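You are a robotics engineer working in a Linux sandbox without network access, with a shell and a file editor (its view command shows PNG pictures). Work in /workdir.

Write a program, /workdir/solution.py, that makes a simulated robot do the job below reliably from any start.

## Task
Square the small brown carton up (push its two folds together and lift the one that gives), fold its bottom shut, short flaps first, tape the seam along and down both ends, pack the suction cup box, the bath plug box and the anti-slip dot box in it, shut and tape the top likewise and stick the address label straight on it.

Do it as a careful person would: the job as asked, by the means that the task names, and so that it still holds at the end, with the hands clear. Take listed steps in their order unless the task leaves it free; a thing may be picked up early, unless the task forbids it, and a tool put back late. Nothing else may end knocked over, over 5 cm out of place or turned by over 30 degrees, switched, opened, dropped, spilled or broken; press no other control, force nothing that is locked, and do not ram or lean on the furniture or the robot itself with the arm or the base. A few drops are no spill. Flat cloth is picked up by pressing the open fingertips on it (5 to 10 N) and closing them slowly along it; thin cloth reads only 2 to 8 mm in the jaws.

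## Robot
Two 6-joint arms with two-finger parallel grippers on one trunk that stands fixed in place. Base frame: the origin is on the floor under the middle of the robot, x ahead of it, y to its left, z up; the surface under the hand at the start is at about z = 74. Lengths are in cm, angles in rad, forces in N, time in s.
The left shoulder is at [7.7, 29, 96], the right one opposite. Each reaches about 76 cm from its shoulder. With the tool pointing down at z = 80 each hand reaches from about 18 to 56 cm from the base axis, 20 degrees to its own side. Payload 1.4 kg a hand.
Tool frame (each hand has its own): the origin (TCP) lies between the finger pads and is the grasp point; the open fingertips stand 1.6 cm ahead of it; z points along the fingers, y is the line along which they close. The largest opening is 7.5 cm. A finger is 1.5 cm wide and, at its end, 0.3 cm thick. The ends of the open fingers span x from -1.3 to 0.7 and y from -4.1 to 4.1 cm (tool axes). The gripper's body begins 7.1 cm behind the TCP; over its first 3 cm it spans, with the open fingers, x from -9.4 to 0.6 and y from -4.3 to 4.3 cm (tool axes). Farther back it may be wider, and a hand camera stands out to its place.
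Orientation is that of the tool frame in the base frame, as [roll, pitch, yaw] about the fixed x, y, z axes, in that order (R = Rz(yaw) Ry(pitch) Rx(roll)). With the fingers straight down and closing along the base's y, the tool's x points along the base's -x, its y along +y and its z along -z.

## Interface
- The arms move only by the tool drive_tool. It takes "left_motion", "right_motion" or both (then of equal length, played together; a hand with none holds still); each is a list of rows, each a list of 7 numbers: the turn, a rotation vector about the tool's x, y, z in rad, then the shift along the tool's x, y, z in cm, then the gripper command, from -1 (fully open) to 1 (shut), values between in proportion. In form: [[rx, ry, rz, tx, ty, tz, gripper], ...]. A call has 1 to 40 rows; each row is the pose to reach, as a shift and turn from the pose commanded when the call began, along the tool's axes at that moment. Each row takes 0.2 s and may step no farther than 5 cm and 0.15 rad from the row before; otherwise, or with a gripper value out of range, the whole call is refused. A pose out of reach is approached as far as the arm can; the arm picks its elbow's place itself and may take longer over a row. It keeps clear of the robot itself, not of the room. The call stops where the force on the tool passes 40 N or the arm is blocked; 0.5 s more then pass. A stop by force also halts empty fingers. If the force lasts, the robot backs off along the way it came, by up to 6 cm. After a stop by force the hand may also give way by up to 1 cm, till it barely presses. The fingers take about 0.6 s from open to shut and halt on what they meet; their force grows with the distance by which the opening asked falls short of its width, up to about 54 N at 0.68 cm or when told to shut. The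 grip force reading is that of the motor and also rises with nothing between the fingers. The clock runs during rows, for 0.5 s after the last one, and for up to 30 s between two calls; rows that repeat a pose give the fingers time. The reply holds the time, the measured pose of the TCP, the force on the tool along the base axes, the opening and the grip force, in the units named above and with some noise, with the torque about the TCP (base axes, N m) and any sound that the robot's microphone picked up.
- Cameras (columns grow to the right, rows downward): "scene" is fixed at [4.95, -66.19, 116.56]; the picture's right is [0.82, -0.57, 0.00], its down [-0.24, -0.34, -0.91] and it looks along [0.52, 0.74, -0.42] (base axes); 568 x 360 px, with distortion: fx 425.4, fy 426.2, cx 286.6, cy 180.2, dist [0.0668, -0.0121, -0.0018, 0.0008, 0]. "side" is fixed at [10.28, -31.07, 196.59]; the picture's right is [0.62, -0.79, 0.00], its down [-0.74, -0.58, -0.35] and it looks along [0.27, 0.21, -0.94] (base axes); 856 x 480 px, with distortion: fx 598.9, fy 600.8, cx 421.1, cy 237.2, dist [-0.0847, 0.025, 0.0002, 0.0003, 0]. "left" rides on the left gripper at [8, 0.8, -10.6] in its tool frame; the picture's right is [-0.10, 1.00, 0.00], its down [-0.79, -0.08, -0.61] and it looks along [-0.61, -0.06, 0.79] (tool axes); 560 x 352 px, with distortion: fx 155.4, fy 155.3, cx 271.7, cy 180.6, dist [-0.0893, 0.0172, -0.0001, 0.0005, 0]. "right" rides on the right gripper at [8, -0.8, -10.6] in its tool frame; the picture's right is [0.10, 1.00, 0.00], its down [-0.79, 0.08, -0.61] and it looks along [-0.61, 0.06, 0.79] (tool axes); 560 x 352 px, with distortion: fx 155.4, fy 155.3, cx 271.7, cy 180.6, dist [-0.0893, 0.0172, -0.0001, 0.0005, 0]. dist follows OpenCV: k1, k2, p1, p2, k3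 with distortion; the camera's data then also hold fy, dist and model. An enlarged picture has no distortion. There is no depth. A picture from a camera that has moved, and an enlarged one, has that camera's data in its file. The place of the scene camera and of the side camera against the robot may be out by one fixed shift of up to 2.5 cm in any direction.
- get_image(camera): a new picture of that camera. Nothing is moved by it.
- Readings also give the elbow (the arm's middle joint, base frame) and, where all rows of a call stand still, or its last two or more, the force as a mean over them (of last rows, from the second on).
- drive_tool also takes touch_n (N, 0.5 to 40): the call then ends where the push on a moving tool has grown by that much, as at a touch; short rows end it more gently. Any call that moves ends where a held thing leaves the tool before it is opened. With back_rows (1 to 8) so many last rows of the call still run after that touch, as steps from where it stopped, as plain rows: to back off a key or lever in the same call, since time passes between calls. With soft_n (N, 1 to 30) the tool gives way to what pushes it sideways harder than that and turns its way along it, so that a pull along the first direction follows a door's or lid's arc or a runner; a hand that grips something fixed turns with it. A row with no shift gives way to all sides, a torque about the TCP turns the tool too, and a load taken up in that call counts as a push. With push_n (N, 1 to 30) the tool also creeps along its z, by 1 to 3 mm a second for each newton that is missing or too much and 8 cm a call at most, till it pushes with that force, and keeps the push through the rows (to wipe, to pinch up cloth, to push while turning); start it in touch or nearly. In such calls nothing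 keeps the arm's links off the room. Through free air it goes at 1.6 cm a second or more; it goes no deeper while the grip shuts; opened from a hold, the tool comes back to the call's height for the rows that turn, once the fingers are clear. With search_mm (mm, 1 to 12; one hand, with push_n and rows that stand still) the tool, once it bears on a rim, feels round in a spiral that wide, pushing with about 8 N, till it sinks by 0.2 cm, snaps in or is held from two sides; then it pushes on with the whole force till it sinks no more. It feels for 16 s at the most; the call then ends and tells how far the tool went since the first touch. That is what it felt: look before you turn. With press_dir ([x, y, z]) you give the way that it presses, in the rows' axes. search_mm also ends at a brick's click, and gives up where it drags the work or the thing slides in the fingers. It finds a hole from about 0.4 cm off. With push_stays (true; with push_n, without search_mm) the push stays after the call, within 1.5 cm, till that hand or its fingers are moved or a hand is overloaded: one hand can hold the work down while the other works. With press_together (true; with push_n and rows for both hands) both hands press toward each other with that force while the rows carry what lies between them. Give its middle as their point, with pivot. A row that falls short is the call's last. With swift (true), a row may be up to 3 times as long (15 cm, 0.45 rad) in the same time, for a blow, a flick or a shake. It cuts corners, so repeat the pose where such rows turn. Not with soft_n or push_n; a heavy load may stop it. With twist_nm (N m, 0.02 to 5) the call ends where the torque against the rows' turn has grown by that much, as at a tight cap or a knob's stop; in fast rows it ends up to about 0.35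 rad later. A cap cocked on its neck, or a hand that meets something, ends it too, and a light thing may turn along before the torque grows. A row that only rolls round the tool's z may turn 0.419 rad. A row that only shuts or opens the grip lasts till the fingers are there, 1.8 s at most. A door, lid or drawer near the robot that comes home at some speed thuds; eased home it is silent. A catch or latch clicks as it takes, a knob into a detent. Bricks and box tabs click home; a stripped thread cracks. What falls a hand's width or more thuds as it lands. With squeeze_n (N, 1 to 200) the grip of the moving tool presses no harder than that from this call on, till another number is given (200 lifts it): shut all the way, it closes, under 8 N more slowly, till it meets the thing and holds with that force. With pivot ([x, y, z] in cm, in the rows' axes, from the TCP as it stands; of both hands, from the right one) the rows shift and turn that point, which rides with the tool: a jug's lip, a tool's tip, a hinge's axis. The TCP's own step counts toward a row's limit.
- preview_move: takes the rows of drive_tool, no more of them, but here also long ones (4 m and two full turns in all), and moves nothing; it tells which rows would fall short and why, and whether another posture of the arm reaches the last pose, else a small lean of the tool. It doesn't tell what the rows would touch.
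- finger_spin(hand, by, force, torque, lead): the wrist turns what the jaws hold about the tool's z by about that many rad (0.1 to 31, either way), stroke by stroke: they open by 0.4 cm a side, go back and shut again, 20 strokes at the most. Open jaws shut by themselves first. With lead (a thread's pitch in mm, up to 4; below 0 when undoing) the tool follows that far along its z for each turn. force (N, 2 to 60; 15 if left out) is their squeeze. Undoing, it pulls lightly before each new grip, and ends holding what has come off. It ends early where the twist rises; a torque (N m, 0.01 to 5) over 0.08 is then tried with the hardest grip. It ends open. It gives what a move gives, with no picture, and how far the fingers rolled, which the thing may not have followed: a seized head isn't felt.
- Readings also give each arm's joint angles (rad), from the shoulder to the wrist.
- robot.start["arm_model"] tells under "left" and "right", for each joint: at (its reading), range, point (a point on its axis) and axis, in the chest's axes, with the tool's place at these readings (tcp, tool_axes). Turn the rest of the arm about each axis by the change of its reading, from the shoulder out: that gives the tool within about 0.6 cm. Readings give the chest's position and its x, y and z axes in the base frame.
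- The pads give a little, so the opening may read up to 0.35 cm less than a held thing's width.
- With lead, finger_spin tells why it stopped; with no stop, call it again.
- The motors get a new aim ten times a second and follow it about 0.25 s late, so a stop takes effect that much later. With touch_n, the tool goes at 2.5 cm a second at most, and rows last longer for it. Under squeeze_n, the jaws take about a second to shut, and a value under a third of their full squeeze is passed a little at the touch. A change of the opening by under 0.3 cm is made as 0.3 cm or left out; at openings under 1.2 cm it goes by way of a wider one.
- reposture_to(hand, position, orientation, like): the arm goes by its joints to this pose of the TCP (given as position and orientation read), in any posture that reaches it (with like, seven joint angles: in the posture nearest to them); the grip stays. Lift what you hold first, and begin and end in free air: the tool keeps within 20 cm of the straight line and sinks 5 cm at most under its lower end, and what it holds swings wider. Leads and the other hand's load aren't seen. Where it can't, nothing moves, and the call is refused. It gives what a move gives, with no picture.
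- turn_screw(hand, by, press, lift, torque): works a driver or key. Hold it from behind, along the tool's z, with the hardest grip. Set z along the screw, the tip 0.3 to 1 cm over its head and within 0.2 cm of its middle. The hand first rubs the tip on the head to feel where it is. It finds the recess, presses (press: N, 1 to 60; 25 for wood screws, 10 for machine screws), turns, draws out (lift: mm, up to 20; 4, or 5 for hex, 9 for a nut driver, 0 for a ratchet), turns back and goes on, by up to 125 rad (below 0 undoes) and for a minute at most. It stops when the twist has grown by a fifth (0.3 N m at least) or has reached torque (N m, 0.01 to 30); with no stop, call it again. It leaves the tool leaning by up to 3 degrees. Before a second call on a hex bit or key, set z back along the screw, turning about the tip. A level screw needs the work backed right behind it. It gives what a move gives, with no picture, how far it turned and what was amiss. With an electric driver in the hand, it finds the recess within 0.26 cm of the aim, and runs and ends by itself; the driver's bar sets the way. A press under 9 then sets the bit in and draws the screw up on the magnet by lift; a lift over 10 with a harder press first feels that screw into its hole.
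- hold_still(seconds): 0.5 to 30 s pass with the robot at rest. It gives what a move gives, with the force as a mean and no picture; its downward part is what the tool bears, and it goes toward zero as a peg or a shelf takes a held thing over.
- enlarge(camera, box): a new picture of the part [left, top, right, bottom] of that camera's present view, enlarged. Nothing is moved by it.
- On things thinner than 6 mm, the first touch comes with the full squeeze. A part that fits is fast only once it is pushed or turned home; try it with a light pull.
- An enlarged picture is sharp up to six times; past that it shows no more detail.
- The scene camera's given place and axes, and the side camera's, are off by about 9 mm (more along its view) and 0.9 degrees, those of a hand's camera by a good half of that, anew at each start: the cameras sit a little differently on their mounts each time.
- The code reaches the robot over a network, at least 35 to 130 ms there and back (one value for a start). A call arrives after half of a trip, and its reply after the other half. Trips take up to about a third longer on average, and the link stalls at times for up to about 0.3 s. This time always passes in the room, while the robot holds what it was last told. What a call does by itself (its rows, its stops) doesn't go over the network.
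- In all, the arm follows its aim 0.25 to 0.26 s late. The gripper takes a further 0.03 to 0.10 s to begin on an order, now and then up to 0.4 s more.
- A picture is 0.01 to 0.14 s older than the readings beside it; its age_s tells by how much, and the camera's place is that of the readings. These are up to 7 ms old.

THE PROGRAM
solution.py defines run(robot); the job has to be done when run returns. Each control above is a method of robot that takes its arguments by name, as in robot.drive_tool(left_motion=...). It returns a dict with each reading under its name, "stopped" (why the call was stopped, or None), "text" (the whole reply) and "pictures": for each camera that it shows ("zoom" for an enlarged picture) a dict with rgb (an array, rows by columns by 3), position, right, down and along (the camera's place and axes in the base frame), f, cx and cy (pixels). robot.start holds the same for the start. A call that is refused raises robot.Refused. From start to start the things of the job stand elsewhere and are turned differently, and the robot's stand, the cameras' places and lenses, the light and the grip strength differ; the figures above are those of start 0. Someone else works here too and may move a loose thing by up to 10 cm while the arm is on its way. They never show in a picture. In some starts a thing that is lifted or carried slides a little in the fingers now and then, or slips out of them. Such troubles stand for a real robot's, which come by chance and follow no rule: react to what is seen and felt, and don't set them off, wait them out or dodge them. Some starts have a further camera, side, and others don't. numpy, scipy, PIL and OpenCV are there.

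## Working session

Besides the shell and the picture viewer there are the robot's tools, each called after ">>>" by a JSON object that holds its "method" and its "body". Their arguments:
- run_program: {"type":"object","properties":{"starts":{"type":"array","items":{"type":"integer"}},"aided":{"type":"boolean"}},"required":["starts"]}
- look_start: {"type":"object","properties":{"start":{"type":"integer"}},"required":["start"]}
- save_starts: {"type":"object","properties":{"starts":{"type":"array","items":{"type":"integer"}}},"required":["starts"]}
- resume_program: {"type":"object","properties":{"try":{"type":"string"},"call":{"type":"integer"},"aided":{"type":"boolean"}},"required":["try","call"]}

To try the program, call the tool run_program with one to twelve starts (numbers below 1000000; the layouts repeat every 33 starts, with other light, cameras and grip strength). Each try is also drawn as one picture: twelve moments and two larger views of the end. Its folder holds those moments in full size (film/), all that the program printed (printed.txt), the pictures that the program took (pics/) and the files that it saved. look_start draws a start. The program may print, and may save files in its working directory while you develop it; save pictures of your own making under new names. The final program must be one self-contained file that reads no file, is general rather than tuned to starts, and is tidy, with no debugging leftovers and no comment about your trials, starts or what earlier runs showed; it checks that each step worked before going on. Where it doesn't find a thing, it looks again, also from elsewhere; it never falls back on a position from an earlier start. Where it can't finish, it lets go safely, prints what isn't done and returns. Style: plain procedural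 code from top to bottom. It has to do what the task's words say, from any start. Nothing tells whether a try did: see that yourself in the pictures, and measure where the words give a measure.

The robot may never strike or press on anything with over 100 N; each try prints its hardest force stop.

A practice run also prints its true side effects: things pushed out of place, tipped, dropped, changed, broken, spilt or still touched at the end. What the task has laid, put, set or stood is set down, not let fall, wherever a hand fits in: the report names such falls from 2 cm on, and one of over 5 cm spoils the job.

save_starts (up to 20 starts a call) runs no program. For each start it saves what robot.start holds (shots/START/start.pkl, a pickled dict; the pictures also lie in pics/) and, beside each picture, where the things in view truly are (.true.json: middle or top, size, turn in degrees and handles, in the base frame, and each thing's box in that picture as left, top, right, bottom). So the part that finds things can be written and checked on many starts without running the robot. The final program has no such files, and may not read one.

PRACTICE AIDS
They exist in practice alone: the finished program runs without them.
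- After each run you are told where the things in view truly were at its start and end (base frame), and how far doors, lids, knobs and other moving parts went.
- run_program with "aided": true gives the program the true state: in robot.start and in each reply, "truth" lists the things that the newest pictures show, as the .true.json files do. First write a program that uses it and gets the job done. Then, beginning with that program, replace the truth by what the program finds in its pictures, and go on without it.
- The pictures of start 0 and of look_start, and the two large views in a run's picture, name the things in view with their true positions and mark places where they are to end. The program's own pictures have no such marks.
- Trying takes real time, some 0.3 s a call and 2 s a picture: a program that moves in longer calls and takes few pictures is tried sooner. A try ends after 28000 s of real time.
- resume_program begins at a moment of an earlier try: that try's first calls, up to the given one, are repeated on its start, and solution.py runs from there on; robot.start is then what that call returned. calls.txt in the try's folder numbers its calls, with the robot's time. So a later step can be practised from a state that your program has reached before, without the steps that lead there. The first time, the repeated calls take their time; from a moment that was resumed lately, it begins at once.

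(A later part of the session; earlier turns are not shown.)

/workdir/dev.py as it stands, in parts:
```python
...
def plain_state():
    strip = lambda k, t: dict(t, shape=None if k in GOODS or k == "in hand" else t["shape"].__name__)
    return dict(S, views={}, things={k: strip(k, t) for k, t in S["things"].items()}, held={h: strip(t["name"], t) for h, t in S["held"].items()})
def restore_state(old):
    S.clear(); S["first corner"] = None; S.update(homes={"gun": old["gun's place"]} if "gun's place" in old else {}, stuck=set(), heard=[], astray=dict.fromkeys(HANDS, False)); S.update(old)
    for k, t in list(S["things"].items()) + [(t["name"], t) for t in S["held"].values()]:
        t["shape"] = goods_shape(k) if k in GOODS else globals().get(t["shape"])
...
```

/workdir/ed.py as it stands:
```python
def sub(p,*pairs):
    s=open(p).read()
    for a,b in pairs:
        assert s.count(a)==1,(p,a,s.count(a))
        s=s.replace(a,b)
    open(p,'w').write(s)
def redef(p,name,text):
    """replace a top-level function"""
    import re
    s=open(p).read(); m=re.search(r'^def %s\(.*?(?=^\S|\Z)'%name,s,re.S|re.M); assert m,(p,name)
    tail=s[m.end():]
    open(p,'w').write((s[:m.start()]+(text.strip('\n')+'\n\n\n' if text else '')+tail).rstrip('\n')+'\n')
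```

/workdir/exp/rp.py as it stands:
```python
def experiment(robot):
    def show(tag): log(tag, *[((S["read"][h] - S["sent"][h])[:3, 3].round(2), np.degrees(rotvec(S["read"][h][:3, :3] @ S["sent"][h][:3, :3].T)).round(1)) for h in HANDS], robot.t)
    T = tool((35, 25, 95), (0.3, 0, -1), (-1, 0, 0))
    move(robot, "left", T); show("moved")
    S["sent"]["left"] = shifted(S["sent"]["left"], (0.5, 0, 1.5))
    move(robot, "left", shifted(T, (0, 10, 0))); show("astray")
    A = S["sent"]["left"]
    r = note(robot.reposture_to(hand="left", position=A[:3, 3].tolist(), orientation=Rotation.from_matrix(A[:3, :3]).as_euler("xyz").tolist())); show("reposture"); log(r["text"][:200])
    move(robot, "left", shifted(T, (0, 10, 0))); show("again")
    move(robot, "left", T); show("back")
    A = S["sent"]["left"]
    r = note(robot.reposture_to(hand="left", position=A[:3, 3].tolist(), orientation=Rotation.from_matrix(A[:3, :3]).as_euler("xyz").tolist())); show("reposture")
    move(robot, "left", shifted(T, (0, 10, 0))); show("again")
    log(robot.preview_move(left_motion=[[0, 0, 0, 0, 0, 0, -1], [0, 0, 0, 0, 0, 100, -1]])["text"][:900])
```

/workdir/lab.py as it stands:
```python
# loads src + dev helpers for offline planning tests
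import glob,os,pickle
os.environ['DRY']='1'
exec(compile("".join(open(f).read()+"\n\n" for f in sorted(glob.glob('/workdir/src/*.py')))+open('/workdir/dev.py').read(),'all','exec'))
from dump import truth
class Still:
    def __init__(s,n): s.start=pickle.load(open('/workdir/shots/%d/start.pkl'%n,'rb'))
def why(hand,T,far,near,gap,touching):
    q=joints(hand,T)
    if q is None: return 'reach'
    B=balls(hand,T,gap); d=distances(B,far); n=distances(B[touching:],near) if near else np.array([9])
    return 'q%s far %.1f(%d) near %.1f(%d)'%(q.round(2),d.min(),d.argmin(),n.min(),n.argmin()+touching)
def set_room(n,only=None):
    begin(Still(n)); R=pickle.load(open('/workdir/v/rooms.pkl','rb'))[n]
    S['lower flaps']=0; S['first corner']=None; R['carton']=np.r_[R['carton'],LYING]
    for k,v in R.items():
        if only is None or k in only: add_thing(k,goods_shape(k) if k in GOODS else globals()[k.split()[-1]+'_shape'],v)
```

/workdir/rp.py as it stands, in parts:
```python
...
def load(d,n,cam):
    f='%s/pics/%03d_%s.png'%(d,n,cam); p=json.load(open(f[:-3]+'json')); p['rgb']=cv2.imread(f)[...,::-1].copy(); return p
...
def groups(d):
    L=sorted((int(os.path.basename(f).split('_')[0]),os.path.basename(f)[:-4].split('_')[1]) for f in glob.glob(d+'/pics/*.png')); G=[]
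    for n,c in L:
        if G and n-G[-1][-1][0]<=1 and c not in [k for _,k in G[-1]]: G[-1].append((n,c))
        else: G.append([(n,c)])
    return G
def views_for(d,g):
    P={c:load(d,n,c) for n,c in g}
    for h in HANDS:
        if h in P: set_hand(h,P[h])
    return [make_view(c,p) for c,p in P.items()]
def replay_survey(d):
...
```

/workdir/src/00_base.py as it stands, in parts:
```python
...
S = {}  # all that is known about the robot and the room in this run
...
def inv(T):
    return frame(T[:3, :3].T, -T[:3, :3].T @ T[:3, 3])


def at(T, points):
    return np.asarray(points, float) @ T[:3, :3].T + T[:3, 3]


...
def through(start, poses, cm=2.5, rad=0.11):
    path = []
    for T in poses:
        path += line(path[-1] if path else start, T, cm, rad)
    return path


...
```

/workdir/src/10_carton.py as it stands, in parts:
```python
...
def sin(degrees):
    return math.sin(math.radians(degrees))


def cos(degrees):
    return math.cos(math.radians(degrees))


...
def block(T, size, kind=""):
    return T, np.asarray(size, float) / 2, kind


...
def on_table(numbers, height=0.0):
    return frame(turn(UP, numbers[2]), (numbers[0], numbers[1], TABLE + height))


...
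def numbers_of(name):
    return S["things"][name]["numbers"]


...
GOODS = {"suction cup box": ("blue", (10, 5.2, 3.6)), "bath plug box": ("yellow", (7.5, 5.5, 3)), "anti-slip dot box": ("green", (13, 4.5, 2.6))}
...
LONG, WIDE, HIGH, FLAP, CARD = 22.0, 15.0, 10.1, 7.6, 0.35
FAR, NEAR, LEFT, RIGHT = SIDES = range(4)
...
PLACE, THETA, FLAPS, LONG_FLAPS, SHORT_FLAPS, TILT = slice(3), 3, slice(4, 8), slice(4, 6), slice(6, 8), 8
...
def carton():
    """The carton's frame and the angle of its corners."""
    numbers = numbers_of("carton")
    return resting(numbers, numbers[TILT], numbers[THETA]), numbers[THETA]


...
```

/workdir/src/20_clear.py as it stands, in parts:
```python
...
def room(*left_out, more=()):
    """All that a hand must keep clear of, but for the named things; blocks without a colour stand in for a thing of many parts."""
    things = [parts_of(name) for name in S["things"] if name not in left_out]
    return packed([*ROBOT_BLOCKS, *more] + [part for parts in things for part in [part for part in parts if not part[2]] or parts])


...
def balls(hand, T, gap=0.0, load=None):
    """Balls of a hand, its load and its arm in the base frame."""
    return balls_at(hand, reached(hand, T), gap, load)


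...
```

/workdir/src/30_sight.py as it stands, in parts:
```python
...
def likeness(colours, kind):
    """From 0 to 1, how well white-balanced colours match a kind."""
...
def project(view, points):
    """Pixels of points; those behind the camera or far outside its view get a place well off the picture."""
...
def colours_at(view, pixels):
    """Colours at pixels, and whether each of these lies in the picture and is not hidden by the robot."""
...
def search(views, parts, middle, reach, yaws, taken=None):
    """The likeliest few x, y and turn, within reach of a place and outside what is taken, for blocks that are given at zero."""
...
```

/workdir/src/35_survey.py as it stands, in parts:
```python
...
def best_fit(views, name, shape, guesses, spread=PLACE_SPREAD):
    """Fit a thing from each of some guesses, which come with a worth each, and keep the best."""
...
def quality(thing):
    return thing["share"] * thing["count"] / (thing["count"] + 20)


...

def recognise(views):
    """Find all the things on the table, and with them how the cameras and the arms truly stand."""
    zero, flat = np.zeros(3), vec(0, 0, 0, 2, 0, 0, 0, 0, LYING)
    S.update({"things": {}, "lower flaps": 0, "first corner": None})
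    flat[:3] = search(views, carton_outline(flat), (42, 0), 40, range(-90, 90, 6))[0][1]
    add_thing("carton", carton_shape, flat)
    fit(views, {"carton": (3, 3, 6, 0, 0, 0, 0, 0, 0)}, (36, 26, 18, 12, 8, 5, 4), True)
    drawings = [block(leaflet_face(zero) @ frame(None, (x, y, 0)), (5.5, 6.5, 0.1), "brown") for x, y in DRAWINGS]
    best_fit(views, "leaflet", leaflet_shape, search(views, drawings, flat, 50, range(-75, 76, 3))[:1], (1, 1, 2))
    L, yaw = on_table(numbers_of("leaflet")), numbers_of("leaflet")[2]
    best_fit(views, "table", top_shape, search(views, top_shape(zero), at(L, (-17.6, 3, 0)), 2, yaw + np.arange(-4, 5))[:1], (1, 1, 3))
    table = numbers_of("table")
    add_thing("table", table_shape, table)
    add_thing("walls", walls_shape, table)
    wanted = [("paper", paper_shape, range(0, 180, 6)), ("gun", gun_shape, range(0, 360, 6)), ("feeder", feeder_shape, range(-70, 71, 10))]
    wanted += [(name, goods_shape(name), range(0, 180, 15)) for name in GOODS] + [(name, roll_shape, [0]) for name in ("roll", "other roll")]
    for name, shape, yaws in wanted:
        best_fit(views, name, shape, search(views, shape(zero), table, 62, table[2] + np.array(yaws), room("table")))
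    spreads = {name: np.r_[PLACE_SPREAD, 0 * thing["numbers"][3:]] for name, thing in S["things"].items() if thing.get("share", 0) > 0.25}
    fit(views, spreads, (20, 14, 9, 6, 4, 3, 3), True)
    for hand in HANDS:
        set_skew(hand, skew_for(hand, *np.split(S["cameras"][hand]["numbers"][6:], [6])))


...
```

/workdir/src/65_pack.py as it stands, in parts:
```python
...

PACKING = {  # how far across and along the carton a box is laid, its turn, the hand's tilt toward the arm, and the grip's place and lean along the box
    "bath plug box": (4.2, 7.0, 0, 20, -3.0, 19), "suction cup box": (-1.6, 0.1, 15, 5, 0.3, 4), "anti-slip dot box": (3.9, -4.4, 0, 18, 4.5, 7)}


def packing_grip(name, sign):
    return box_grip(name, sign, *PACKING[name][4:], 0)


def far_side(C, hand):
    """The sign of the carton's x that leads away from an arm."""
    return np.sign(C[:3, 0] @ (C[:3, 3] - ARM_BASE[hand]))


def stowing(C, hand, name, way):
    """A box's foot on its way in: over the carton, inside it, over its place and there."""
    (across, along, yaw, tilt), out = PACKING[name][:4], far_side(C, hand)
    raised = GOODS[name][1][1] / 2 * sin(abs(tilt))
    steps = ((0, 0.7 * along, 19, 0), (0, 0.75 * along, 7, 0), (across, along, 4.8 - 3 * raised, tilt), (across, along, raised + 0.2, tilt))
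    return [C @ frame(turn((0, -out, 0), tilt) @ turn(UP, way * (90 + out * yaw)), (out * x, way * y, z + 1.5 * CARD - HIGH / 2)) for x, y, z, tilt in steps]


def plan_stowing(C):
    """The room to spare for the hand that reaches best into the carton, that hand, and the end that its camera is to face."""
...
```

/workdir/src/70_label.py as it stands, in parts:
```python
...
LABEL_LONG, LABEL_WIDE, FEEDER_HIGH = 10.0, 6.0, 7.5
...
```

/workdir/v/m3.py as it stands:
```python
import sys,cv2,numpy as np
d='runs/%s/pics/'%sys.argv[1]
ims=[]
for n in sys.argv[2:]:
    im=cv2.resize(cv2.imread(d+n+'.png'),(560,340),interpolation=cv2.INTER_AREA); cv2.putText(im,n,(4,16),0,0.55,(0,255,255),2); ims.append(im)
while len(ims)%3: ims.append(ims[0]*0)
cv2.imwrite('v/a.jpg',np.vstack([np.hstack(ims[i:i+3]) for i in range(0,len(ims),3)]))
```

```bash
cd /workdir && sed -n 60,122p src/10_carton.py; cat > k80.py <<'E'
exec(open('/workdir/rp.py').read())
n,old=pickle.load(open('v/s419.pkl','rb')); restore_state(old); S['lower flaps']=90
for hand,place in (('left',(40.5,13.9,3.5)),('right',(42,-8,46))):
  numbers_of('carton')[:]=*place,90,0,0,0,0,0; C=carton()[0]; _,h,way=plan_stowing(C); print(hand,h,way)
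  for name in PACKING:
    P=[F@packing_grip(name,1) for F in stowing(C,h,name,way)]
    print(' ',name)
    for T in through(P[0],P[1:],1.3)[6:]:
        B=balls(h,T,5.2); B[:,:3]=at(inv(C),B[:,:3]); low=B[:,2]-0.7*B[:,3]<HIGH/2+FLAP; low&=np.abs(B[:,0])<12; i=np.flatnonzero(low)
        y=B[i,1]*way; x=B[i,0]*far_side(C,h)
        print('   z %.1f'%at(inv(C),T[:3,3])[2],'front %.1f (%d) rear %.1f (%d)'%(LONG/2-(y+B[i,3]).max(),i[(y+B[i,3]).argmax()],LONG/2+(y-B[i,3]).min(),i[(y-B[i,3]).argmin()]),'far %.1f near %.1f'%(WIDE/2-(x+B[i,3]).max(),WIDE/2+(x-B[i,3]).min()),'*'*any(np.allclose(T,Q) for Q in P))
E
export OMP_NUM_THREADS=1; python k80.py
```

```text
def wall(side, theta):
    """Middle of a wall, its direction round the tube, its outward normal, half its length and half its height."""
    across, sign = vec(sin(theta), -cos(theta), 0), 1 if side in (FAR, LEFT) else -1
    if side in (FAR, NEAR):
        normal = vec(sign, 0, 0)
        return sign * across * WIDE / 2 + normal * CARD / 2, vec(0, 1, 0), normal, LONG / 2, HIGH / 2
    normal = sign * vec(cos(theta), sin(theta), 0)
    return vec(0, sign * LONG / 2, 0) + normal * CARD / 2, across, normal, WIDE / 2, HIGH / 2 - CARD


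def flap(side, theta, angle, end=1):
    """Middle of a flap's hinge, the hinge's direction, the flap's direction, its outward normal and half its width."""
    middle, along, normal, half, high = wall(side, theta)
    out = UP * end
    return middle + out * high, along, out * cos(angle) - normal * sin(angle), normal * cos(angle) + out * sin(angle), half - 0.45


def carton_blocks(C, theta, angles=(0, 0, 0, 0), without=None):
    blocks = []
    for side in SIDES:
        middle, along, normal, half, high = wall(side, theta)
        blocks.append(block(C @ frame(np.column_stack([along, normal, cross(along, normal)]), middle), (2 * (half + CARD), CARD, 2 * high), "card"))
        for end, angle in [(-1, S["lower flaps"])] + [(1, angles[side])] * (side != without):
            hinge, along, out, normal, half = flap(side, theta, angle, end)
            blocks.append(block(C @ frame(np.column_stack([along, out, cross(along, out)]), hinge + out * FLAP / 2), (2 * half, FLAP, CARD), "card"))
    return blocks


def carton_corners(theta):
    low = HIGH / 2 + (CARD / 2 if S["lower flaps"] else FLAP)
    return np.array([(x * (WIDE / 2 * sin(theta) + CARD), y * (LONG / 2 + CARD) - x * WIDE / 2 * cos(theta), z)
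                     for x in (-1, 1) for y in (-1, 1) for z in (-low, HIGH / 2 + FLAP)])


def resting(place, tilt, theta, hover=0.0):
    """The carton's frame with its lowest corner on the table."""
    R = turn(UP, place[2]) @ turn((0, 1, 0), tilt)
    return frame(R, (place[0], place[1], TABLE + hover - (carton_corners(theta) @ R[2]).min()))


def bulk(C, theta):
    """One block round the carton."""
    corners = carton_corners(theta)
    return block(C @ frame(None, corners.mean(axis=0)), np.ptp(corners, axis=0))


def carton_shape(numbers):
    return carton_blocks(resting(numbers, numbers[TILT], numbers[THETA]), numbers[THETA], numbers[FLAPS])


def carton():
    """The carton's frame and the angle of its corners."""
    numbers = numbers_of("carton")
    return resting(numbers, numbers[TILT], numbers[THETA]), numbers[THETA]


def carton_but(which, values):
    """The carton's numbers with some of them changed."""
    numbers = numbers_of("carton").copy()
    numbers[which] = values
    return numbers
left left -1
  bath plug box
   z 8.7 front 7.8 (2) rear 2.5 (14) far 2.7 near 2.7 
   z 7.5 front 7.8 (2) rear 1.3 (26) far 2.7 near 2.7 
   z 6.3 front 7.8 (2) rear 1.4 (26) far 2.7 near 2.7 
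   z 5.1 front 7.7 (2) rear 1.4 (27) far 2.7 near 2.7 *
   z 4.0 front 7.4 (2) rear 1.7 (26) far 2.3 near 3.0 
   z 3.0 front 7.0 (2) rear 2.1 (26) far 1.9 near 3.4 
   z 2.0 front 6.7 (2) rear 2.4 (26) far 1.6 near 3.6 
   z 0.9 front 0.8 (36) rear 2.0 (31) far 1.2 near 3.1 
   z -0.1 front 0.5 (36) rear 2.4 (31) far 0.8 near 2.9 *
   z -1.0 front 0.5 (36) rear 1.6 (32) far 0.8 near 2.1 *
  suction cup box
   z 9.4 front 9.3 (3) rear 4.2 (12) far 2.2 near 3.6 
   z 8.2 front 9.3 (3) rear 1.0 (14) far 1.0 near 3.6 
   z 7.0 front 9.3 (3) rear 1.0 (14) far 1.0 near 3.0 
   z 5.8 front 9.3 (3) rear 0.9 (28) far 1.0 near 3.0 *
   z 4.9 front 9.2 (3) rear 1.0 (28) far 1.8 near 2.2 
   z 3.9 front 9.2 (3) rear 1.0 (28) far 2.6 near 1.4 
   z 2.9 front 9.2 (3) rear 1.0 (28) far 3.3 near 0.6 *
   z 1.7 front 1.0 (36) rear 1.0 (28) far 3.3 near 0.2 
   z 0.5 front 1.0 (36) rear 1.0 (28) far 3.3 near 0.2 
   z -0.8 front 1.0 (36) rear 1.0 (28) far 3.3 near 0.2 *
  anti-slip dot box
   z 8.4 front 9.0 (2) rear 2.3 (14) far 2.7 near 2.7 
   z 7.2 front 9.0 (2) rear 2.3 (14) far 2.7 near 2.7 
   z 6.0 front 9.0 (2) rear 1.7 (26) far 2.7 near 2.7 
   z 4.8 front 9.0 (2) rear 1.7 (26) far 2.7 near 2.7 *
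   z 3.9 front 9.3 (2) rear 1.5 (26) far 2.4 near 3.0 
   z 3.0 front 9.5 (2) rear 1.3 (26) far 2.0 near 3.3 
   z 2.2 front 9.7 (3) rear 1.1 (26) far 1.7 near 3.5 
   z 1.3 front 1.4 (36) rear 0.8 (26) far 1.4 near 3.6 
   z 0.4 front 1.7 (36) rear 0.6 (27) far 1.1 near 3.5 *
   z -0.5 front 1.7 (36) rear 0.6 (27) far 1.1 near 2.7 
   z -1.4 front 1.7 (36) rear 0.6 (28) far 1.1 near 2.7 *
right right -1
  bath plug box
   z 8.7 front 7.8 (2) rear 2.5 (14) far 2.7 near 2.7 
   z 7.5 front 7.8 (2) rear 1.3 (26) far 2.7 near 2.7 
   z 6.3 front 7.8 (2) rear 1.4 (26) far 2.7 near 2.7 
   z 5.1 front 7.7 (2) rear 1.4 (27) far 2.7 near 2.7 *
   z 4.0 front 7.4 (2) rear 1.7 (27) far 2.3 near 3.0 
   z 3.0 front 7.0 (2) rear 2.1 (26) far 1.9 near 3.4 
   z 2.0 front 6.7 (2) rear 2.4 (28) far 1.6 near 3.6 
   z 0.9 front 0.8 (36) rear 2.0 (31) far 1.2 near 3.1 
   z -0.1 front 0.5 (36) rear 2.4 (31) far 0.8 near 2.9 *
   z -1.0 front 0.5 (36) rear 1.6 (32) far 0.8 near 2.1 *
  suction cup box
   z 9.4 front 9.3 (3) rear 4.2 (12) far 2.2 near 3.6 
   z 8.2 front 9.3 (3) rear 1.0 (14) far 1.0 near 3.6 
   z 7.0 front 9.3 (3) rear 1.0 (14) far 1.0 near 3.0 
   z 5.8 front 9.3 (3) rear 0.9 (28) far 1.0 near 3.0 *
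   z 4.9 front 9.2 (3) rear 1.0 (28) far 1.8 near 2.2 
   z 3.9 front 9.2 (3) rear 1.0 (28) far 2.6 near 1.4 
   z 2.9 front 9.2 (3) rear 1.0 (28) far 3.3 near 0.6 *
   z 1.7 front 1.0 (36) rear 1.0 (28) far 3.3 near 0.2 
   z 0.5 front 1.0 (36) rear 1.0 (28) far 3.3 near 0.2 
   z -0.8 front 1.0 (36) rear 1.0 (28) far 3.3 near 0.2 *
  anti-slip dot box
   z 8.4 front 9.0 (2) rear 2.3 (14) far 2.7 near 2.7 
   z 7.2 front 9.0 (2) rear 2.3 (14) far 2.7 near 2.7 
   z 6.0 front 9.0 (2) rear 1.7 (26) far 2.7 near 2.7 
   z 4.8 front 9.0 (2) rear 1.7 (28) far 2.7 near 2.7 *
   z 3.9 front 9.3 (3) rear 1.5 (26) far 2.4 near 3.0 
   z 3.0 front 9.5 (2) rear 1.3 (27) far 2.0 near 3.3 
   z 2.2 front 9.7 (3) rear 1.1 (27) far 1.7 near 3.5 
   z 1.3 front 1.4 (36) rear 0.8 (26) far 1.4 near 3.6 
   z 0.4 front 1.7 (36) rear 0.6 (28) far 1.1 near 3.5 *
   z -0.5 front 1.7 (36) rear 0.6 (27) far 1.1 near 2.7 
   z -1.4 front 1.7 (36) rear 0.6 (26) far 1.1 near 2.7 *
```

```bash
cd /workdir && ls runs/102_start419/pics | grep -E '^(5[3-9]|60)' | grep png | sed 's/.png//' | tr '\n' ' '; python v/m3.py 102_start419 535_side 543_scene 557_scene 563_scene 566_side 572_scene 584_scene 587_side 604_scene; cat src/40_fold.py | sed -n 1,110p
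```

```text
530_side 532_scene 533_right 534_left 535_side 543_scene 544_right 545_left 546_side 557_scene 558_right 559_left 560_side 563_scene 564_right 565_left 566_side 572_scene 573_right 574_left 575_side 584_scene 585_right 586_left 587_side 589_left 591_right 593_right 595_right 598_left 604_scene 605_right 606_left 607_side 609_right # ---------------------------------------------------------------- folding the flaps

CREASED = 33  # a long flap that has been pressed shut springs back no farther than this


def on_flap(C, theta, side, angle, along=0.0, off=0.3):
    """A point on a flap's outer face and the way to push it shut."""
    hinge, axis, out, normal, _ = flap(side, theta, angle)
    radius = np.interp(angle, (40, 90, 130), (6.2, 5.0, 5.9))
    return at(C, hinge + out * radius + normal * off + axis * along), -C[:3, :3] @ normal


def sides_for(C, theta, sides):
    """Which hand takes which of two opposite flaps."""
    return dict(zip(HANDS, sorted(sides, key=lambda side: -at(C, wall(side, theta)[0]) @ vec(0.2, 1, 0))))


def push_flaps(robot, pose, angles, forces, most_force=16.0, most_lag=2.2):
    """Fold two flaps toward each other; `pose` gives a hand's pose, its touching point and the way to push at an angle.

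    Each hand's force is tuned on the way to what its flap needs. Gives the angle where a hand was blocked, or else the last one."""
    aside = dict.fromkeys(HANDS, 0.0)
    for angle in angles:
        wanted, share = {hand: pose(hand, angle) for hand in HANDS}, np.interp(angle, (0, 20, 90), (0, 0.8, 1))
        for _ in range(4):
            pushing = [[bearing(hand, T, way * forces[hand] * share + aside[hand], point)] for hand, (T, point, way) in wanted.items()]
            if move_both(robot, *pushing, cm=1.2)["stopped"]:
                return angle - 1
            short_by = []
            for hand, (T, point, way) in wanted.items():
                miss = at(T, point) - at(S["pose"][hand], point)
                lag = miss @ unit(way)
                forces[hand] = float(np.clip(forces[hand] + 2.0 * lag, 2.0, most_force))
                aside[hand] = np.clip(0.7 * aside[hand] + 2.0 * (miss - lag * unit(way)), -4, 4)
                short_by.append(np.linalg.norm(miss - min(lag, 0) * unit(way)))
            flap_state(robot, angle, short_by, forces)  #DEV
            if max(short_by) < 1.0:
                break
        if max(short_by) > most_lag:
            return angle - 1
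    return angles[-1]


def short_flap_pose(C, theta, side, hold, angle, off=0.3):
    """The open hand folds a short flap with its inner finger; the outer one ends outside the wall."""
    along, sign, splay, lean_high, lean_low = hold
    point, way = on_flap(C, theta, side, angle, along, off)
    _, axis, normal, _, _ = wall(side, theta)
    axis, normal = C[:3, :3] @ axis, C[:3, :3] @ normal
    lean = np.interp(angle, (45, 90), (lean_high, lean_low))
    z = -UP * cos(lean) - sign * axis * sin(lean) - normal * sin(splay)
    T = tool(point, z, cross(normal, z) * np.sign(cross(normal, z) @ axis) * sign)
    finger = vec(0, -3.9 * np.sign(T[:3, 1] @ normal), 1.6)
    return tip_at(point, T[:3, :3], finger), finger, way


def plan_short_flaps(C, theta):
    """The hold of each hand with the most room to spare, and that room."""
    who, far, best = sides_for(C, theta, (LEFT, RIGHT)), fixtures(), (-9.0, None)
    angles = (0, 45, 90, 130)
    near = [packed(carton_blocks(C, theta, (0, 0, a, a))) for a in angles]
    for along in (-3.5, 3.5):
        found = {}
        for hand, side in who.items():
            options = []
            for sign in (1, -1):
                for splay in (0, 12):
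                    def spare(lean, keys):
                        return min(margin(hand, short_flap_pose(C, theta, side, (along, sign, splay, lean, lean), angles[k], 2.5 if k == 0 else 0.8)[0],
                                          far, near[k], 7.5, FINGERS) for k in keys)
                    high = max((min(spare(lean, (0, 1)), 1.5) - abs(lean) / 100, lean) for lean in range(-40, 41, 10))
                    low = max((min(spare(lean, (2, 3)), 1.5) - abs(lean) / 100, lean) for lean in range(-20, 21, 5))
                    options.append((min(high[0], low[0]) - splay / 100, (along, sign, splay, high[1], low[1])))
            found[hand] = max(options)
        worth = min(worth for worth, _ in found.values())
        if worth > best[0]:
            best = worth, {hand: hold for hand, (_, hold) in found.items()}
    return best


def fold_short_flaps(robot):
    """Fold both short flaps in and squeeze each against its wall, so that they stay down."""
    who = sides_for(*carton(), (LEFT, RIGHT))
    worth, holds = plan_short_flaps(*carton())
    log("! short", float(worth), *holds.values())  #DEV

    def pose(hand, angle, off=0.3):
        return short_flap_pose(*carton(), who[hand], holds[hand], angle, off)

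    def back_off(*stops):
        move_both(robot, *[[pose(hand, *stop)[0] for stop in stops] for hand in HANDS], cm=1.5)

    travel_both(robot, {hand: pose(hand, 0, 2.5)[0] for hand in HANDS}, dict.fromkeys(HANDS, OPEN))
    confirm(robot, "carton")
    forces, upright = dict.fromkeys(HANDS, 5.5), numbers_of("carton")[SHORT_FLAPS].max() < 25
    if push_flaps(robot, pose, (15, 30), forces) < 30:
        back_off((5,), (0, 2.5))
        spread_long_flaps(robot)
        raise Failed("the short flaps did not give")
    for tries_left in (2, 1, 0):
        if push_flaps(robot, pose, (45, 60, 75), forces) < 75 or upright and min(forces.values()) < 2.5:
            raise Failed("the fingers missed the short flaps")
        before, upright, numbers_of("carton")[SHORT_FLAPS] = {hand: pose(hand, 75)[0] for hand in HANDS}, False, 65
        look(robot, "carton", [carton_but(THETA, 88)], free=())  # a skewed carton shifts as the flaps square it
        if not tries_left or max(abs((pose(hand, 75)[0] - T)[:3, 3] @ carton()[0][:3, 1]) for hand, T in before.items()) < 1:
            break
        log("! reseat", *[(pose(hand, 75)[0] - T)[:3, 3] @ carton()[0][:3, 1] for hand, T in before.items()])  #DEV
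        back_off((60, 1.5), (35, 2))
    if push_flaps(robot, pose, (90, 110, 130), forces, 8.0, 1.4) < 130:
        back_off((90, 1), (60, 1.5), (35, 2))
```

View /workdir/v/a.jpg

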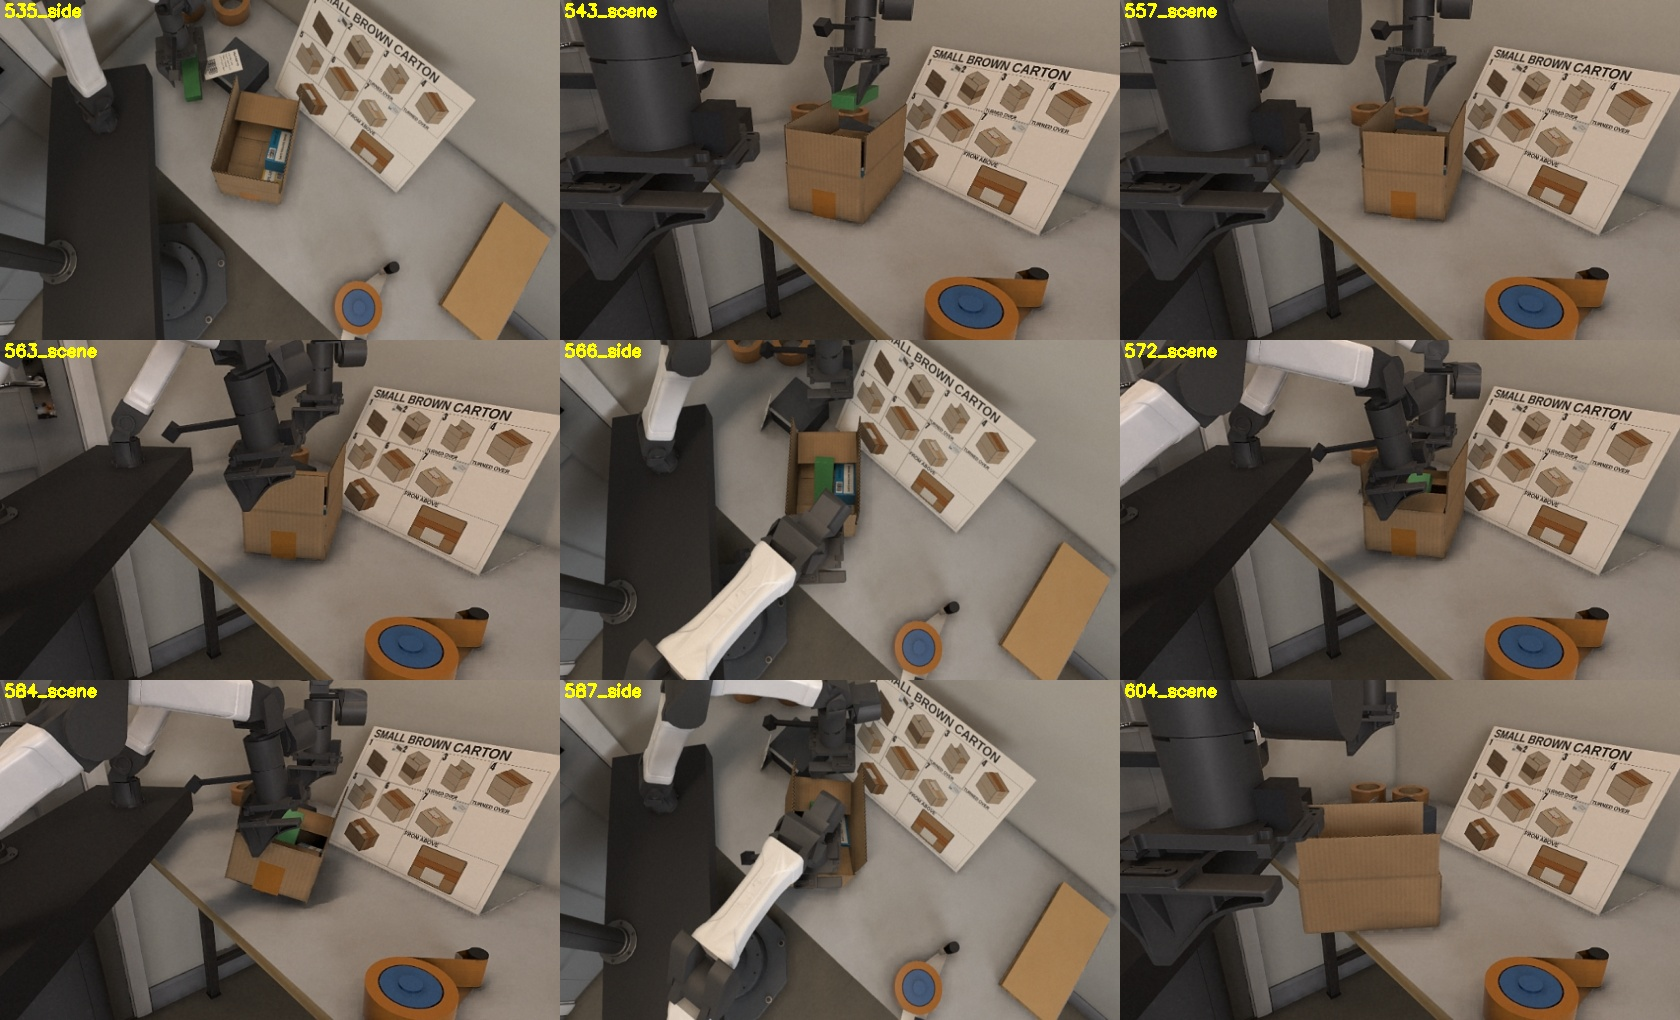

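```bash
cd /workdir && cat v/sv_a.txt v/sv_b.txt | sed 's/([-0-9,]*)/ /g' | awk '{print $1,$8,$10,$12,$14,$16,$18,$20,$22}' | tr '\n' ';'; pkill -f k77.py; python - <<'E'
from ed import *
sub('src/65_pack.py', ('''PACKING = {  # how far across and along the carton a box is laid, its turn, the hand's tilt toward the arm, and the grip's place and lean along the box
    "bath plug box": (4.2, 7.0, 0, 20, -3.0, 19), "suction cup box": (-1.6, 0.1, 15, 5, 0.3, 4), "anti-slip dot box": (3.9, -4.4, 0, 18, 4.5, 7)}
''','''PACKING = {  # how far across and along the carton a box is laid, its turn, the hand's tilt toward the arm, and the grip's place and lean along the box
    "bath plug box": (4.2, 7.0, 0, 20, -3.0, 19), "suction cup box": (-1.6, 0.1, 15, 5, 0.3, 4), "anti-slip dot box": (3.9, -4.4, 0, 18, 4.5, 7)}
ENTRY = dict(zip(PACKING, (5.5, 1.6, -2.2)))  # so far along the carton a box goes in, for the gripper's back to pass the short flap behind it
'''), ('''    raised = GOODS[name][1][1] / 2 * sin(abs(tilt))
    steps = ((0, 0.7 * along, 19, 0), (0, 0.75 * along, 7, 0), (across''','''    (long, wide, _), lean = GOODS[name][1], numbers_of("carton")[FLAPS][RIGHT if way > 0 else LEFT]
    raised, entry = wide / 2 * sin(abs(tilt)), min(ENTRY[name] + FLAP * sin(max(lean, 0)), (LONG - long) / 2 - 1.5)
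    steps = ((0, entry, 19, 0), (0, entry, 6.3, 0), (across'''))
sub('src/35_survey.py', ('''        best_fit(views, name, shape, search(views, shape(zero), table, 62, table[2] + np.array(yaws), room("table")))
''','''        find_on_table(views, name, shape, table[2] + np.array(yaws))
'''), ('''def recognise(views):''','''def find_on_table(views, name, shape, yaws):
    """Find a thing anywhere on the table; a place where its edges do not show is left out of the next search."""
    tried = []
    while len(tried) < 5 and all(quality(thing) < 0.33 for thing in tried):
        taken = room("table", name, more=[block(on_table(thing["numbers"]), (24, 24, 4)) for thing in tried])
        tried.append(best_fit(views, name, shape, search(views, shape(np.zeros(3)), numbers_of("table"), 62, yaws, taken)))
    log("! found", name, [(thing["numbers"].round().tolist(), round(quality(thing), 2), round(thing["worth"], 2)) for thing in tried])  #DEV
    S["things"][name] = max(tried, key=lambda thing: thing["worth"] / 4 + quality(thing))


def recognise(views):'''))
E
cat > k77.py <<'E'
exec(open('/workdir/rp.py').read())
import sys
Q=[]
def log(*a):
    if a[0]=='! found': Q.append(a[1][:4]+(' %d'%(100*a[2][0][1]) if len(a[2])==1 else str(a[2]).replace('np.float64','')))
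for d in sys.argv[1:]:
    try:
        Q.clear(); t0=time.process_time(); replay_survey(d); pickle.dump((0,plain_state()),open('v/s%s.pkl'%d[-3:],'wb'))
        print(d[-3:],'%.0fs'%(time.process_time()-t0),' '.join(Q),'| min %d'%min(100*quality(t) for k,t in S['things'].items() if 'share' in t and k!='leaflet'),flush=True)
    except Exception as e: print(d,'ERR',repr(e),flush=True)
E
export OMP_NUM_THREADS=1; (python k80.py | grep -A40 "^right" | grep -v "z [89]") & python k77.py runs/102_start422; wait
```

```text
102_start418 80 83 82 65 54 81 68 71;102_start419 87 77 82 82 79 54 74 71;102_start420 75 80 71 76 73 68 79 73;102_start421 82 79 69 72 60 72 80 74;102_start422 84 84 14 87 86 81 65 58;102_start423 84 80 75 63 47 59 84 78;102_start424 87 84 75 84 74 67 79 71;102_start425 87 83 69 79 85 79 85 88;102_start426 81 77 64 81 75 82 82 79;102_start427 83 76 80 65 76 76 82 78;088_start394 83 78 74 66 79 81 80 75;088_start395 85 79 71 85 63 74 79 80;088_start396 83 80 79 87 88 86 84 82;088_start397 87 77 81 81 58 84 90 83;088_start398 88 76 78 80 72 77 75 73;088_start399 88 85 77 85 76 87 76 62;088_start400 89 77 74 75 68 74 83 76;088_start401 87 74 68 71 41 67 89 90;088_start402 79 82 74 79 47 79 82 78;088_start403 85 82 70 77 75 86 75 61;right right -1
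  bath plug box
   z 6.9 front 7.5 (2) rear 1.6 (26) far 2.7 near 2.7 
   z 5.6 front 7.5 (2) rear 1.6 (26) far 2.7 near 2.7 
   z 4.4 front 7.5 (2) rear 1.6 (26) far 2.7 near 2.7 *
   z 3.5 front 7.2 (3) rear 1.9 (27) far 2.3 near 3.0 
   z 2.6 front 6.9 (2) rear 2.2 (26) far 1.9 near 3.4 
   z 1.7 front 6.6 (3) rear 2.5 (27) far 1.6 near 3.6 
   z 0.8 front 0.8 (36) rear 2.1 (31) far 1.2 near 3.1 
   z -0.1 front 0.5 (36) rear 2.4 (31) far 0.8 near 2.9 *
   z -1.0 front 0.5 (36) rear 1.6 (32) far 0.8 near 2.1 *
  suction cup box
   z 7.7 front 7.7 (3) rear 2.5 (14) far 1.0 near 3.0 
   z 6.4 front 7.7 (3) rear 2.5 (14) far 1.0 near 3.0 
   z 5.1 front 7.7 (3) rear 2.5 (28) far 1.0 near 3.0 *
   z 4.4 front 8.2 (3) rear 2.0 (28) far 1.8 near 2.2 
   z 3.7 front 8.7 (3) rear 1.5 (28) far 2.6 near 1.4 
   z 2.9 front 9.2 (3) rear 1.0 (28) far 3.3 near 0.6 *
   z 1.7 front 1.0 (36) rear 1.0 (28) far 3.3 near 0.2 
   z 0.5 front 1.0 (36) rear 1.0 (28) far 3.3 near 0.2 
   z -0.8 front 1.0 (36) rear 1.0 (28) far 3.3 near 0.2 *
  anti-slip dot box
   z 7.9 front 7.9 (2) rear 3.3 (14) far 2.7 near 2.7 
   z 6.6 front 7.9 (2) rear 3.3 (14) far 2.7 near 2.7 
   z 5.4 front 7.9 (2) rear 2.8 (26) far 2.7 near 2.7 
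   z 4.1 front 7.9 (2) rear 2.8 (28) far 2.7 near 2.7 *
   z 3.4 front 8.4 (2) rear 2.4 (26) far 2.4 near 3.0 
   z 2.6 front 8.8 (2) rear 1.9 (26) far 2.0 near 3.3 
   z 1.9 front 0.8 (36) rear 1.5 (26) far 1.7 near 3.5 
   z 1.1 front 1.2 (36) rear 1.1 (26) far 1.4 near 3.6 
   z 0.4 front 1.7 (36) rear 0.6 (28) far 1.1 near 3.5 *
   z -0.5 front 1.7 (36) rear 0.6 (27) far 1.1 near 2.7 
   z -1.4 front 1.7 (36) rear 0.6 (26) far 1.1 near 2.7 *
422 51s pape 75 gun 83 feed[([22.0, -66.0, -7.0], (0.22), (0.19)), ([63.0, -33.0, -4.0], (0.12), (0.14)), ([61.0, -5.0, -23.0], (0.17), (0.13)), ([20.0, -25.0, -90.0], (0.18), (0.12)), ([51.0, 17.0, -3.0], (0.25), (0.11))] suct 88 bath 87 anti 82 roll 75 othe 75 pape 71 gun 84 feed[([20.0, -25.0, -90.0], (0.15), (0.13)), ([63.0, -34.0, -4.0], (0.14), (0.13)), ([66.0, -6.0, -22.0], (0.28), (0.11)), ([51.0, 17.0, -3.0], (0.27), (0.11)), ([23.0, -65.0, -6.0], (0.16), (0.11))] suct 86 bath 86 anti 85 roll 64 othe 56 | min 12
```

```bash
cd /workdir && cat > k81.py <<'E'
exec(open('/workdir/rp.py').read())
d='runs/102_start422'; n,old=pickle.load(open('v/s422.pkl','rb')); restore_state(old)
numbers_of('feeder')[:]=50.4,17.2,-4; L=on_table(numbers_of('feeder'),FEEDER_HIGH); ims=[]
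for g in groups(d)[:10]:
  for v in views_for(d,g):
    def c(P):
        col,sh=colours_at(v,project(v,at(L,P)))
        if sh.sum()<3: return '-'
        m=np.median(col[sh],axis=0); l=np.log(m+.05); return '%.2f/%.2f'%(m.mean(),np.hypot(l[0]-l[1],l[2]-l[1]))
    r=[c(list(product((-1,0,1,2,3,4),(-2,0,2),[0]))),c(list(product((1,4,7),(-4.5,4.5),[0]))),c([(4+11*cos(a),11*sin(a),-7.5) for a in range(0,360,20)])]
    if r[0]!='-':
        print(g[0][0],v['camera'],*r); p=project(v,L[:3,3]).astype(int); im=np.pad(v['rgb'],((70,70),(70,70),(0,0)))[p[1]:p[1]+140,p[0]:p[0]+140]
        ims.append(np.vstack([np.clip(im[...,::-1]*170,0,255),np.dstack([likeness(im,'dark')*255,likeness(im,'white')*255,0*im[...,0]])]))
cv2.imwrite('v/a.jpg',np.hstack(ims))
E
export OMP_NUM_THREADS=1; python k81.py
```

```text
0 right 1.74/0.02 0.50/0.06 1.06/0.05
0 scene 1.41/0.03 0.53/0.01 1.04/0.07
0 side 1.94/0.04 0.60/0.03 1.14/0.05
2 scene 1.59/0.02 0.62/0.03 1.16/0.09
2 right 2.14/0.05 0.72/0.33 1.42/0.07
2 left 2.06/0.04 0.62/0.02 0.94/0.06
2 side 2.03/0.05 0.65/0.01 1.22/0.08
7 left 2.11/0.02 0.60/0.06 0.92/0.10
7 right 2.08/0.02 0.64/0.06 1.32/0.02
11 left 2.18/0.03 0.67/0.02 0.95/0.07
23 left 1.28/0.09 1.07/0.09 0.75/0.07
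28 left 1.26/0.08 1.05/0.08 0.76/0.07
28 side 1.99/0.02 0.53/0.07 1.05/0.06Traceback (most recent call last):
  File "/workdir/k81.py", line 14, in <module>
    cv2.imwrite('v/a.jpg',np.hstack(ims))
                          ~~~~~~~~~^^^^^
    return _nx.concatenate(arrs, 1, dtype=dtype, casting=casting)
           ~~~~~~~~~~~~~~~^^^^^^^^^^^^^^^^^^^^^^^^^^^^^^^^^^^^^^^
ValueError: all the input array dimensions except for the concatenation axis must match exactly, but along dimension 0, the array at index 0 has size 280 and the array at index 7 has size 0
```

View /workdir/v/a.jpg

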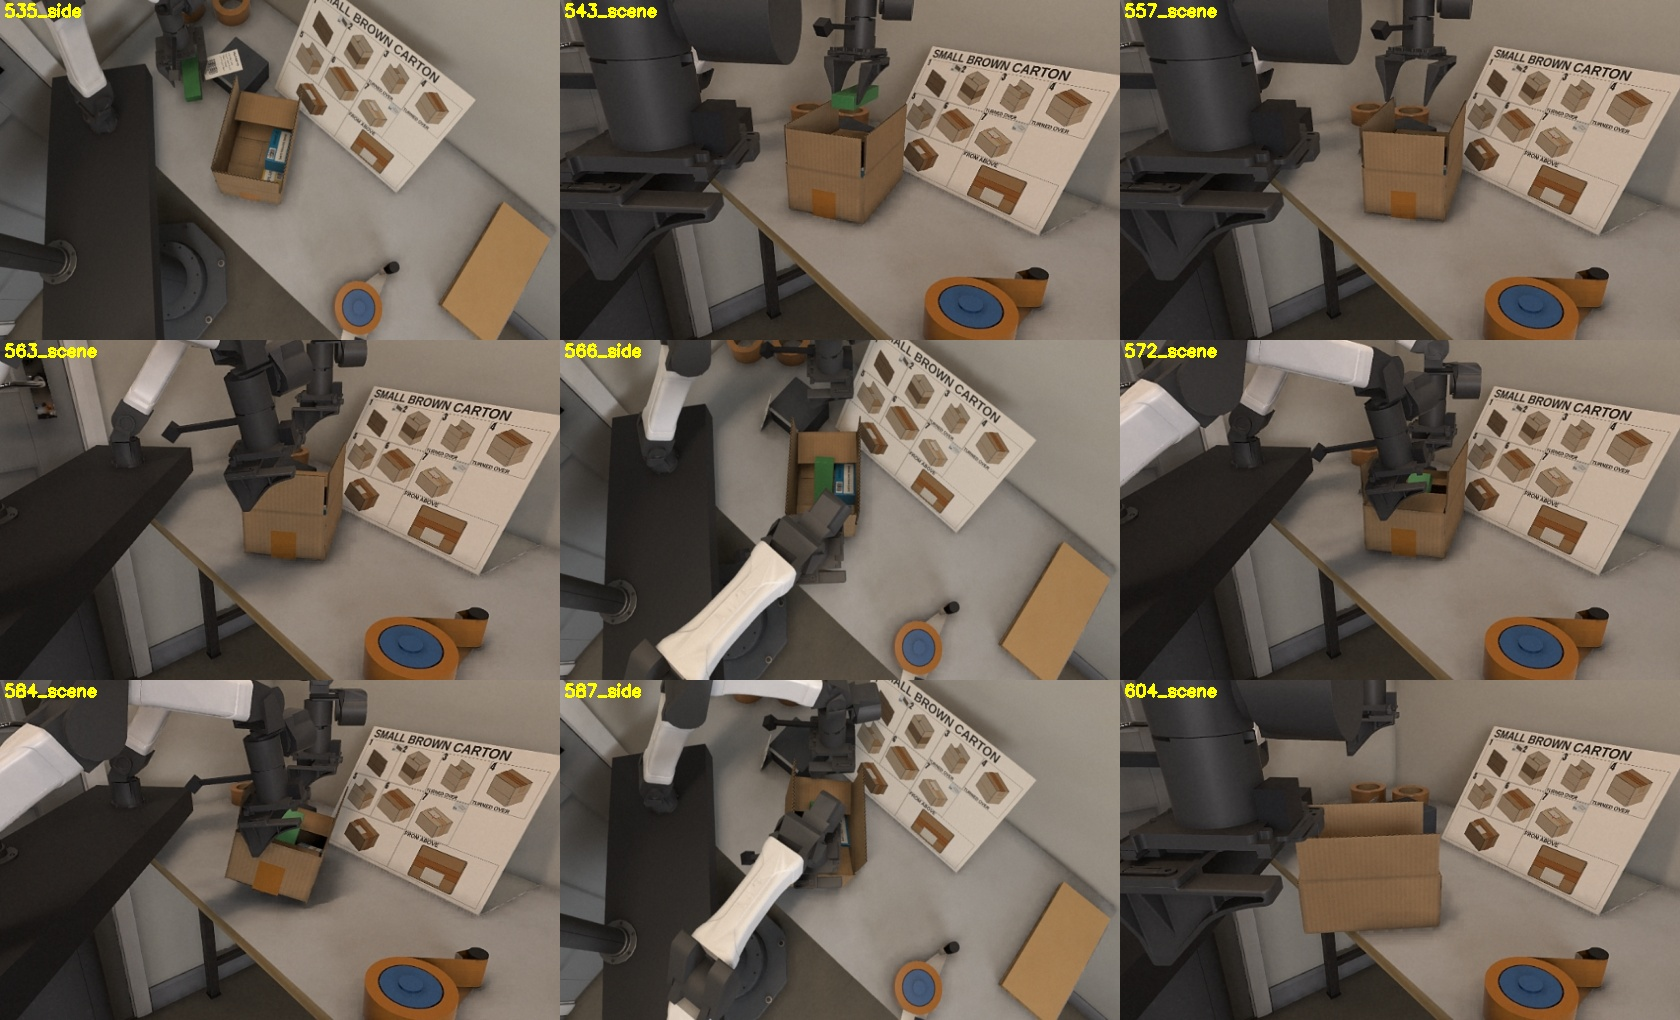

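```bash
cd /workdir && ls shots | wc -l; f=$(ls shots/*/pics/*side.true.json | head -1); python -c "
import json;t=json.load(open('$f'));t=t if isinstance(t,list) else t['things'];print([x for x in t if 'label' in x['name']])"; cat > k82.py <<'E'
import glob,json,cv2,numpy as np,os
rows=[]
for d in sorted(glob.glob('shots/*'))+sorted(glob.glob('runs/0[5-9]*')+glob.glob('runs/1*')):
    s=d.split('start')[-1].split('/')[-1]
    if s in [r[0] for r in rows] : continue
    out=[]
    for cam in ('scene','side','left','right'):
        f=d+'/pics/000_%s.png'%cam
        if not os.path.exists(f): out.append(np.nan); continue
        rgb=cv2.GaussianBlur(cv2.imread(f)[...,::-1].astype(np.float32),(0,0),.7); some=rgb[::4,::4].reshape(-1,3)
        greys = some[(np.ptp(np.log(some + 8), axis=1) < 0.3) & (some.max(axis=1) < 250)]
        white = np.median(greys[greys.sum(axis=1) >= np.percentile(greys.sum(axis=1), 65)], axis=0)
        out.append(white.mean()/np.percentile(some.mean(axis=1),82))
    rows.append((s,*out))
A=np.array([r[1:] for r in rows]); print(len(A)); print(np.nanpercentile(A,(0,2,5,10,25,50,90,100),axis=0).round(2))
for r in rows:
    if np.nanmin(r[1:])<0.8: print(r[0],np.round(r[1:],2))
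E
python k82.py
```

```text
32
[{'name': 'address label', 'centre': [60.8, 14.3, 81.5], 'size': [6.0, 10.0, 0.0], 'yaw': -78.0, 'tilt': 0, 'foot_top_z': [81.4, 81.6], 'box': [372, 110, 417, 155]}, {'name': 'label feeder', 'centre': [64.1, 15.0, 77.7], 'size': [12.0, 11.8, 7.5], 'yaw': -78.0, 'tilt': 0, 'foot_top_z': [74.0, 81.5], 'box': [368, 92, 437, 163]}]
156
[[0.94 0.94 0.82 0.89]
 [0.98 0.99 1.   0.99]
 [1.   1.   1.   1.  ]
 [1.01 1.01 1.   1.01]
 [1.02 1.02 1.01 1.02]
 [1.04 1.02 1.02 1.03]
 [1.09 1.08 1.06 1.08]
 [1.23 1.21 1.29 1.2 ]]
```

```bash
cd /workdir && ls runs/*/look_*surv.pkl | wc -l; cat lk.py | head -30
```

```text
109
# python lk.py RUN/START NNN_name [..] : redraw saved looks -> v/lk.jpg ; also importable helpers (exec)
exec(open('/workdir/see.py').read())
import sys
def rundir(s):
    r,n=s.split('/'); return '/workdir/runs/%03d_start%s'%(int(r),n)
def load_look(s,tag):
    name,st,before,vs,truth=pickle.load(open(glob.glob('%s/look_%s*.pkl'%(rundir(s),tag))[0] if not s.startswith('/') else s,'rb'))
    restore_state(st); keep={k:dict(S[k]) for k in ("read","pose","gap","load","skew")}; V=[]
    for cam,pic,state_ in vs:
        S.update(state_); V.append(make_view(cam,dict(pic,rgb=cv2.imdecode(pic['rgb'],1))))
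    S.update(keep)
    return name,before,V,truth
def tiles(ims,cols):
    ims=list(ims)+[0*ims[0]]*(-len(ims)%cols)
    return np.vstack([np.hstack(ims[i:i+cols]) for i in range(0,len(ims),cols)])
if __name__=='__main__' and sys.argv[0].endswith('lk.py'):
    ims=[]
    for a in sys.argv[1:]:
        s,tag=a.split(':'); name,before,V,truth=load_look(s,tag)
        print(a,name,[v['camera'] for v in V])
        m,r=middle_of(name)
        ims+=[crop(v,draw(v,[name]),m,r*1.5+2) for v in V[:4]]
    cv2.imwrite('/workdir/v/lk.jpg',tiles(ims,4))
```

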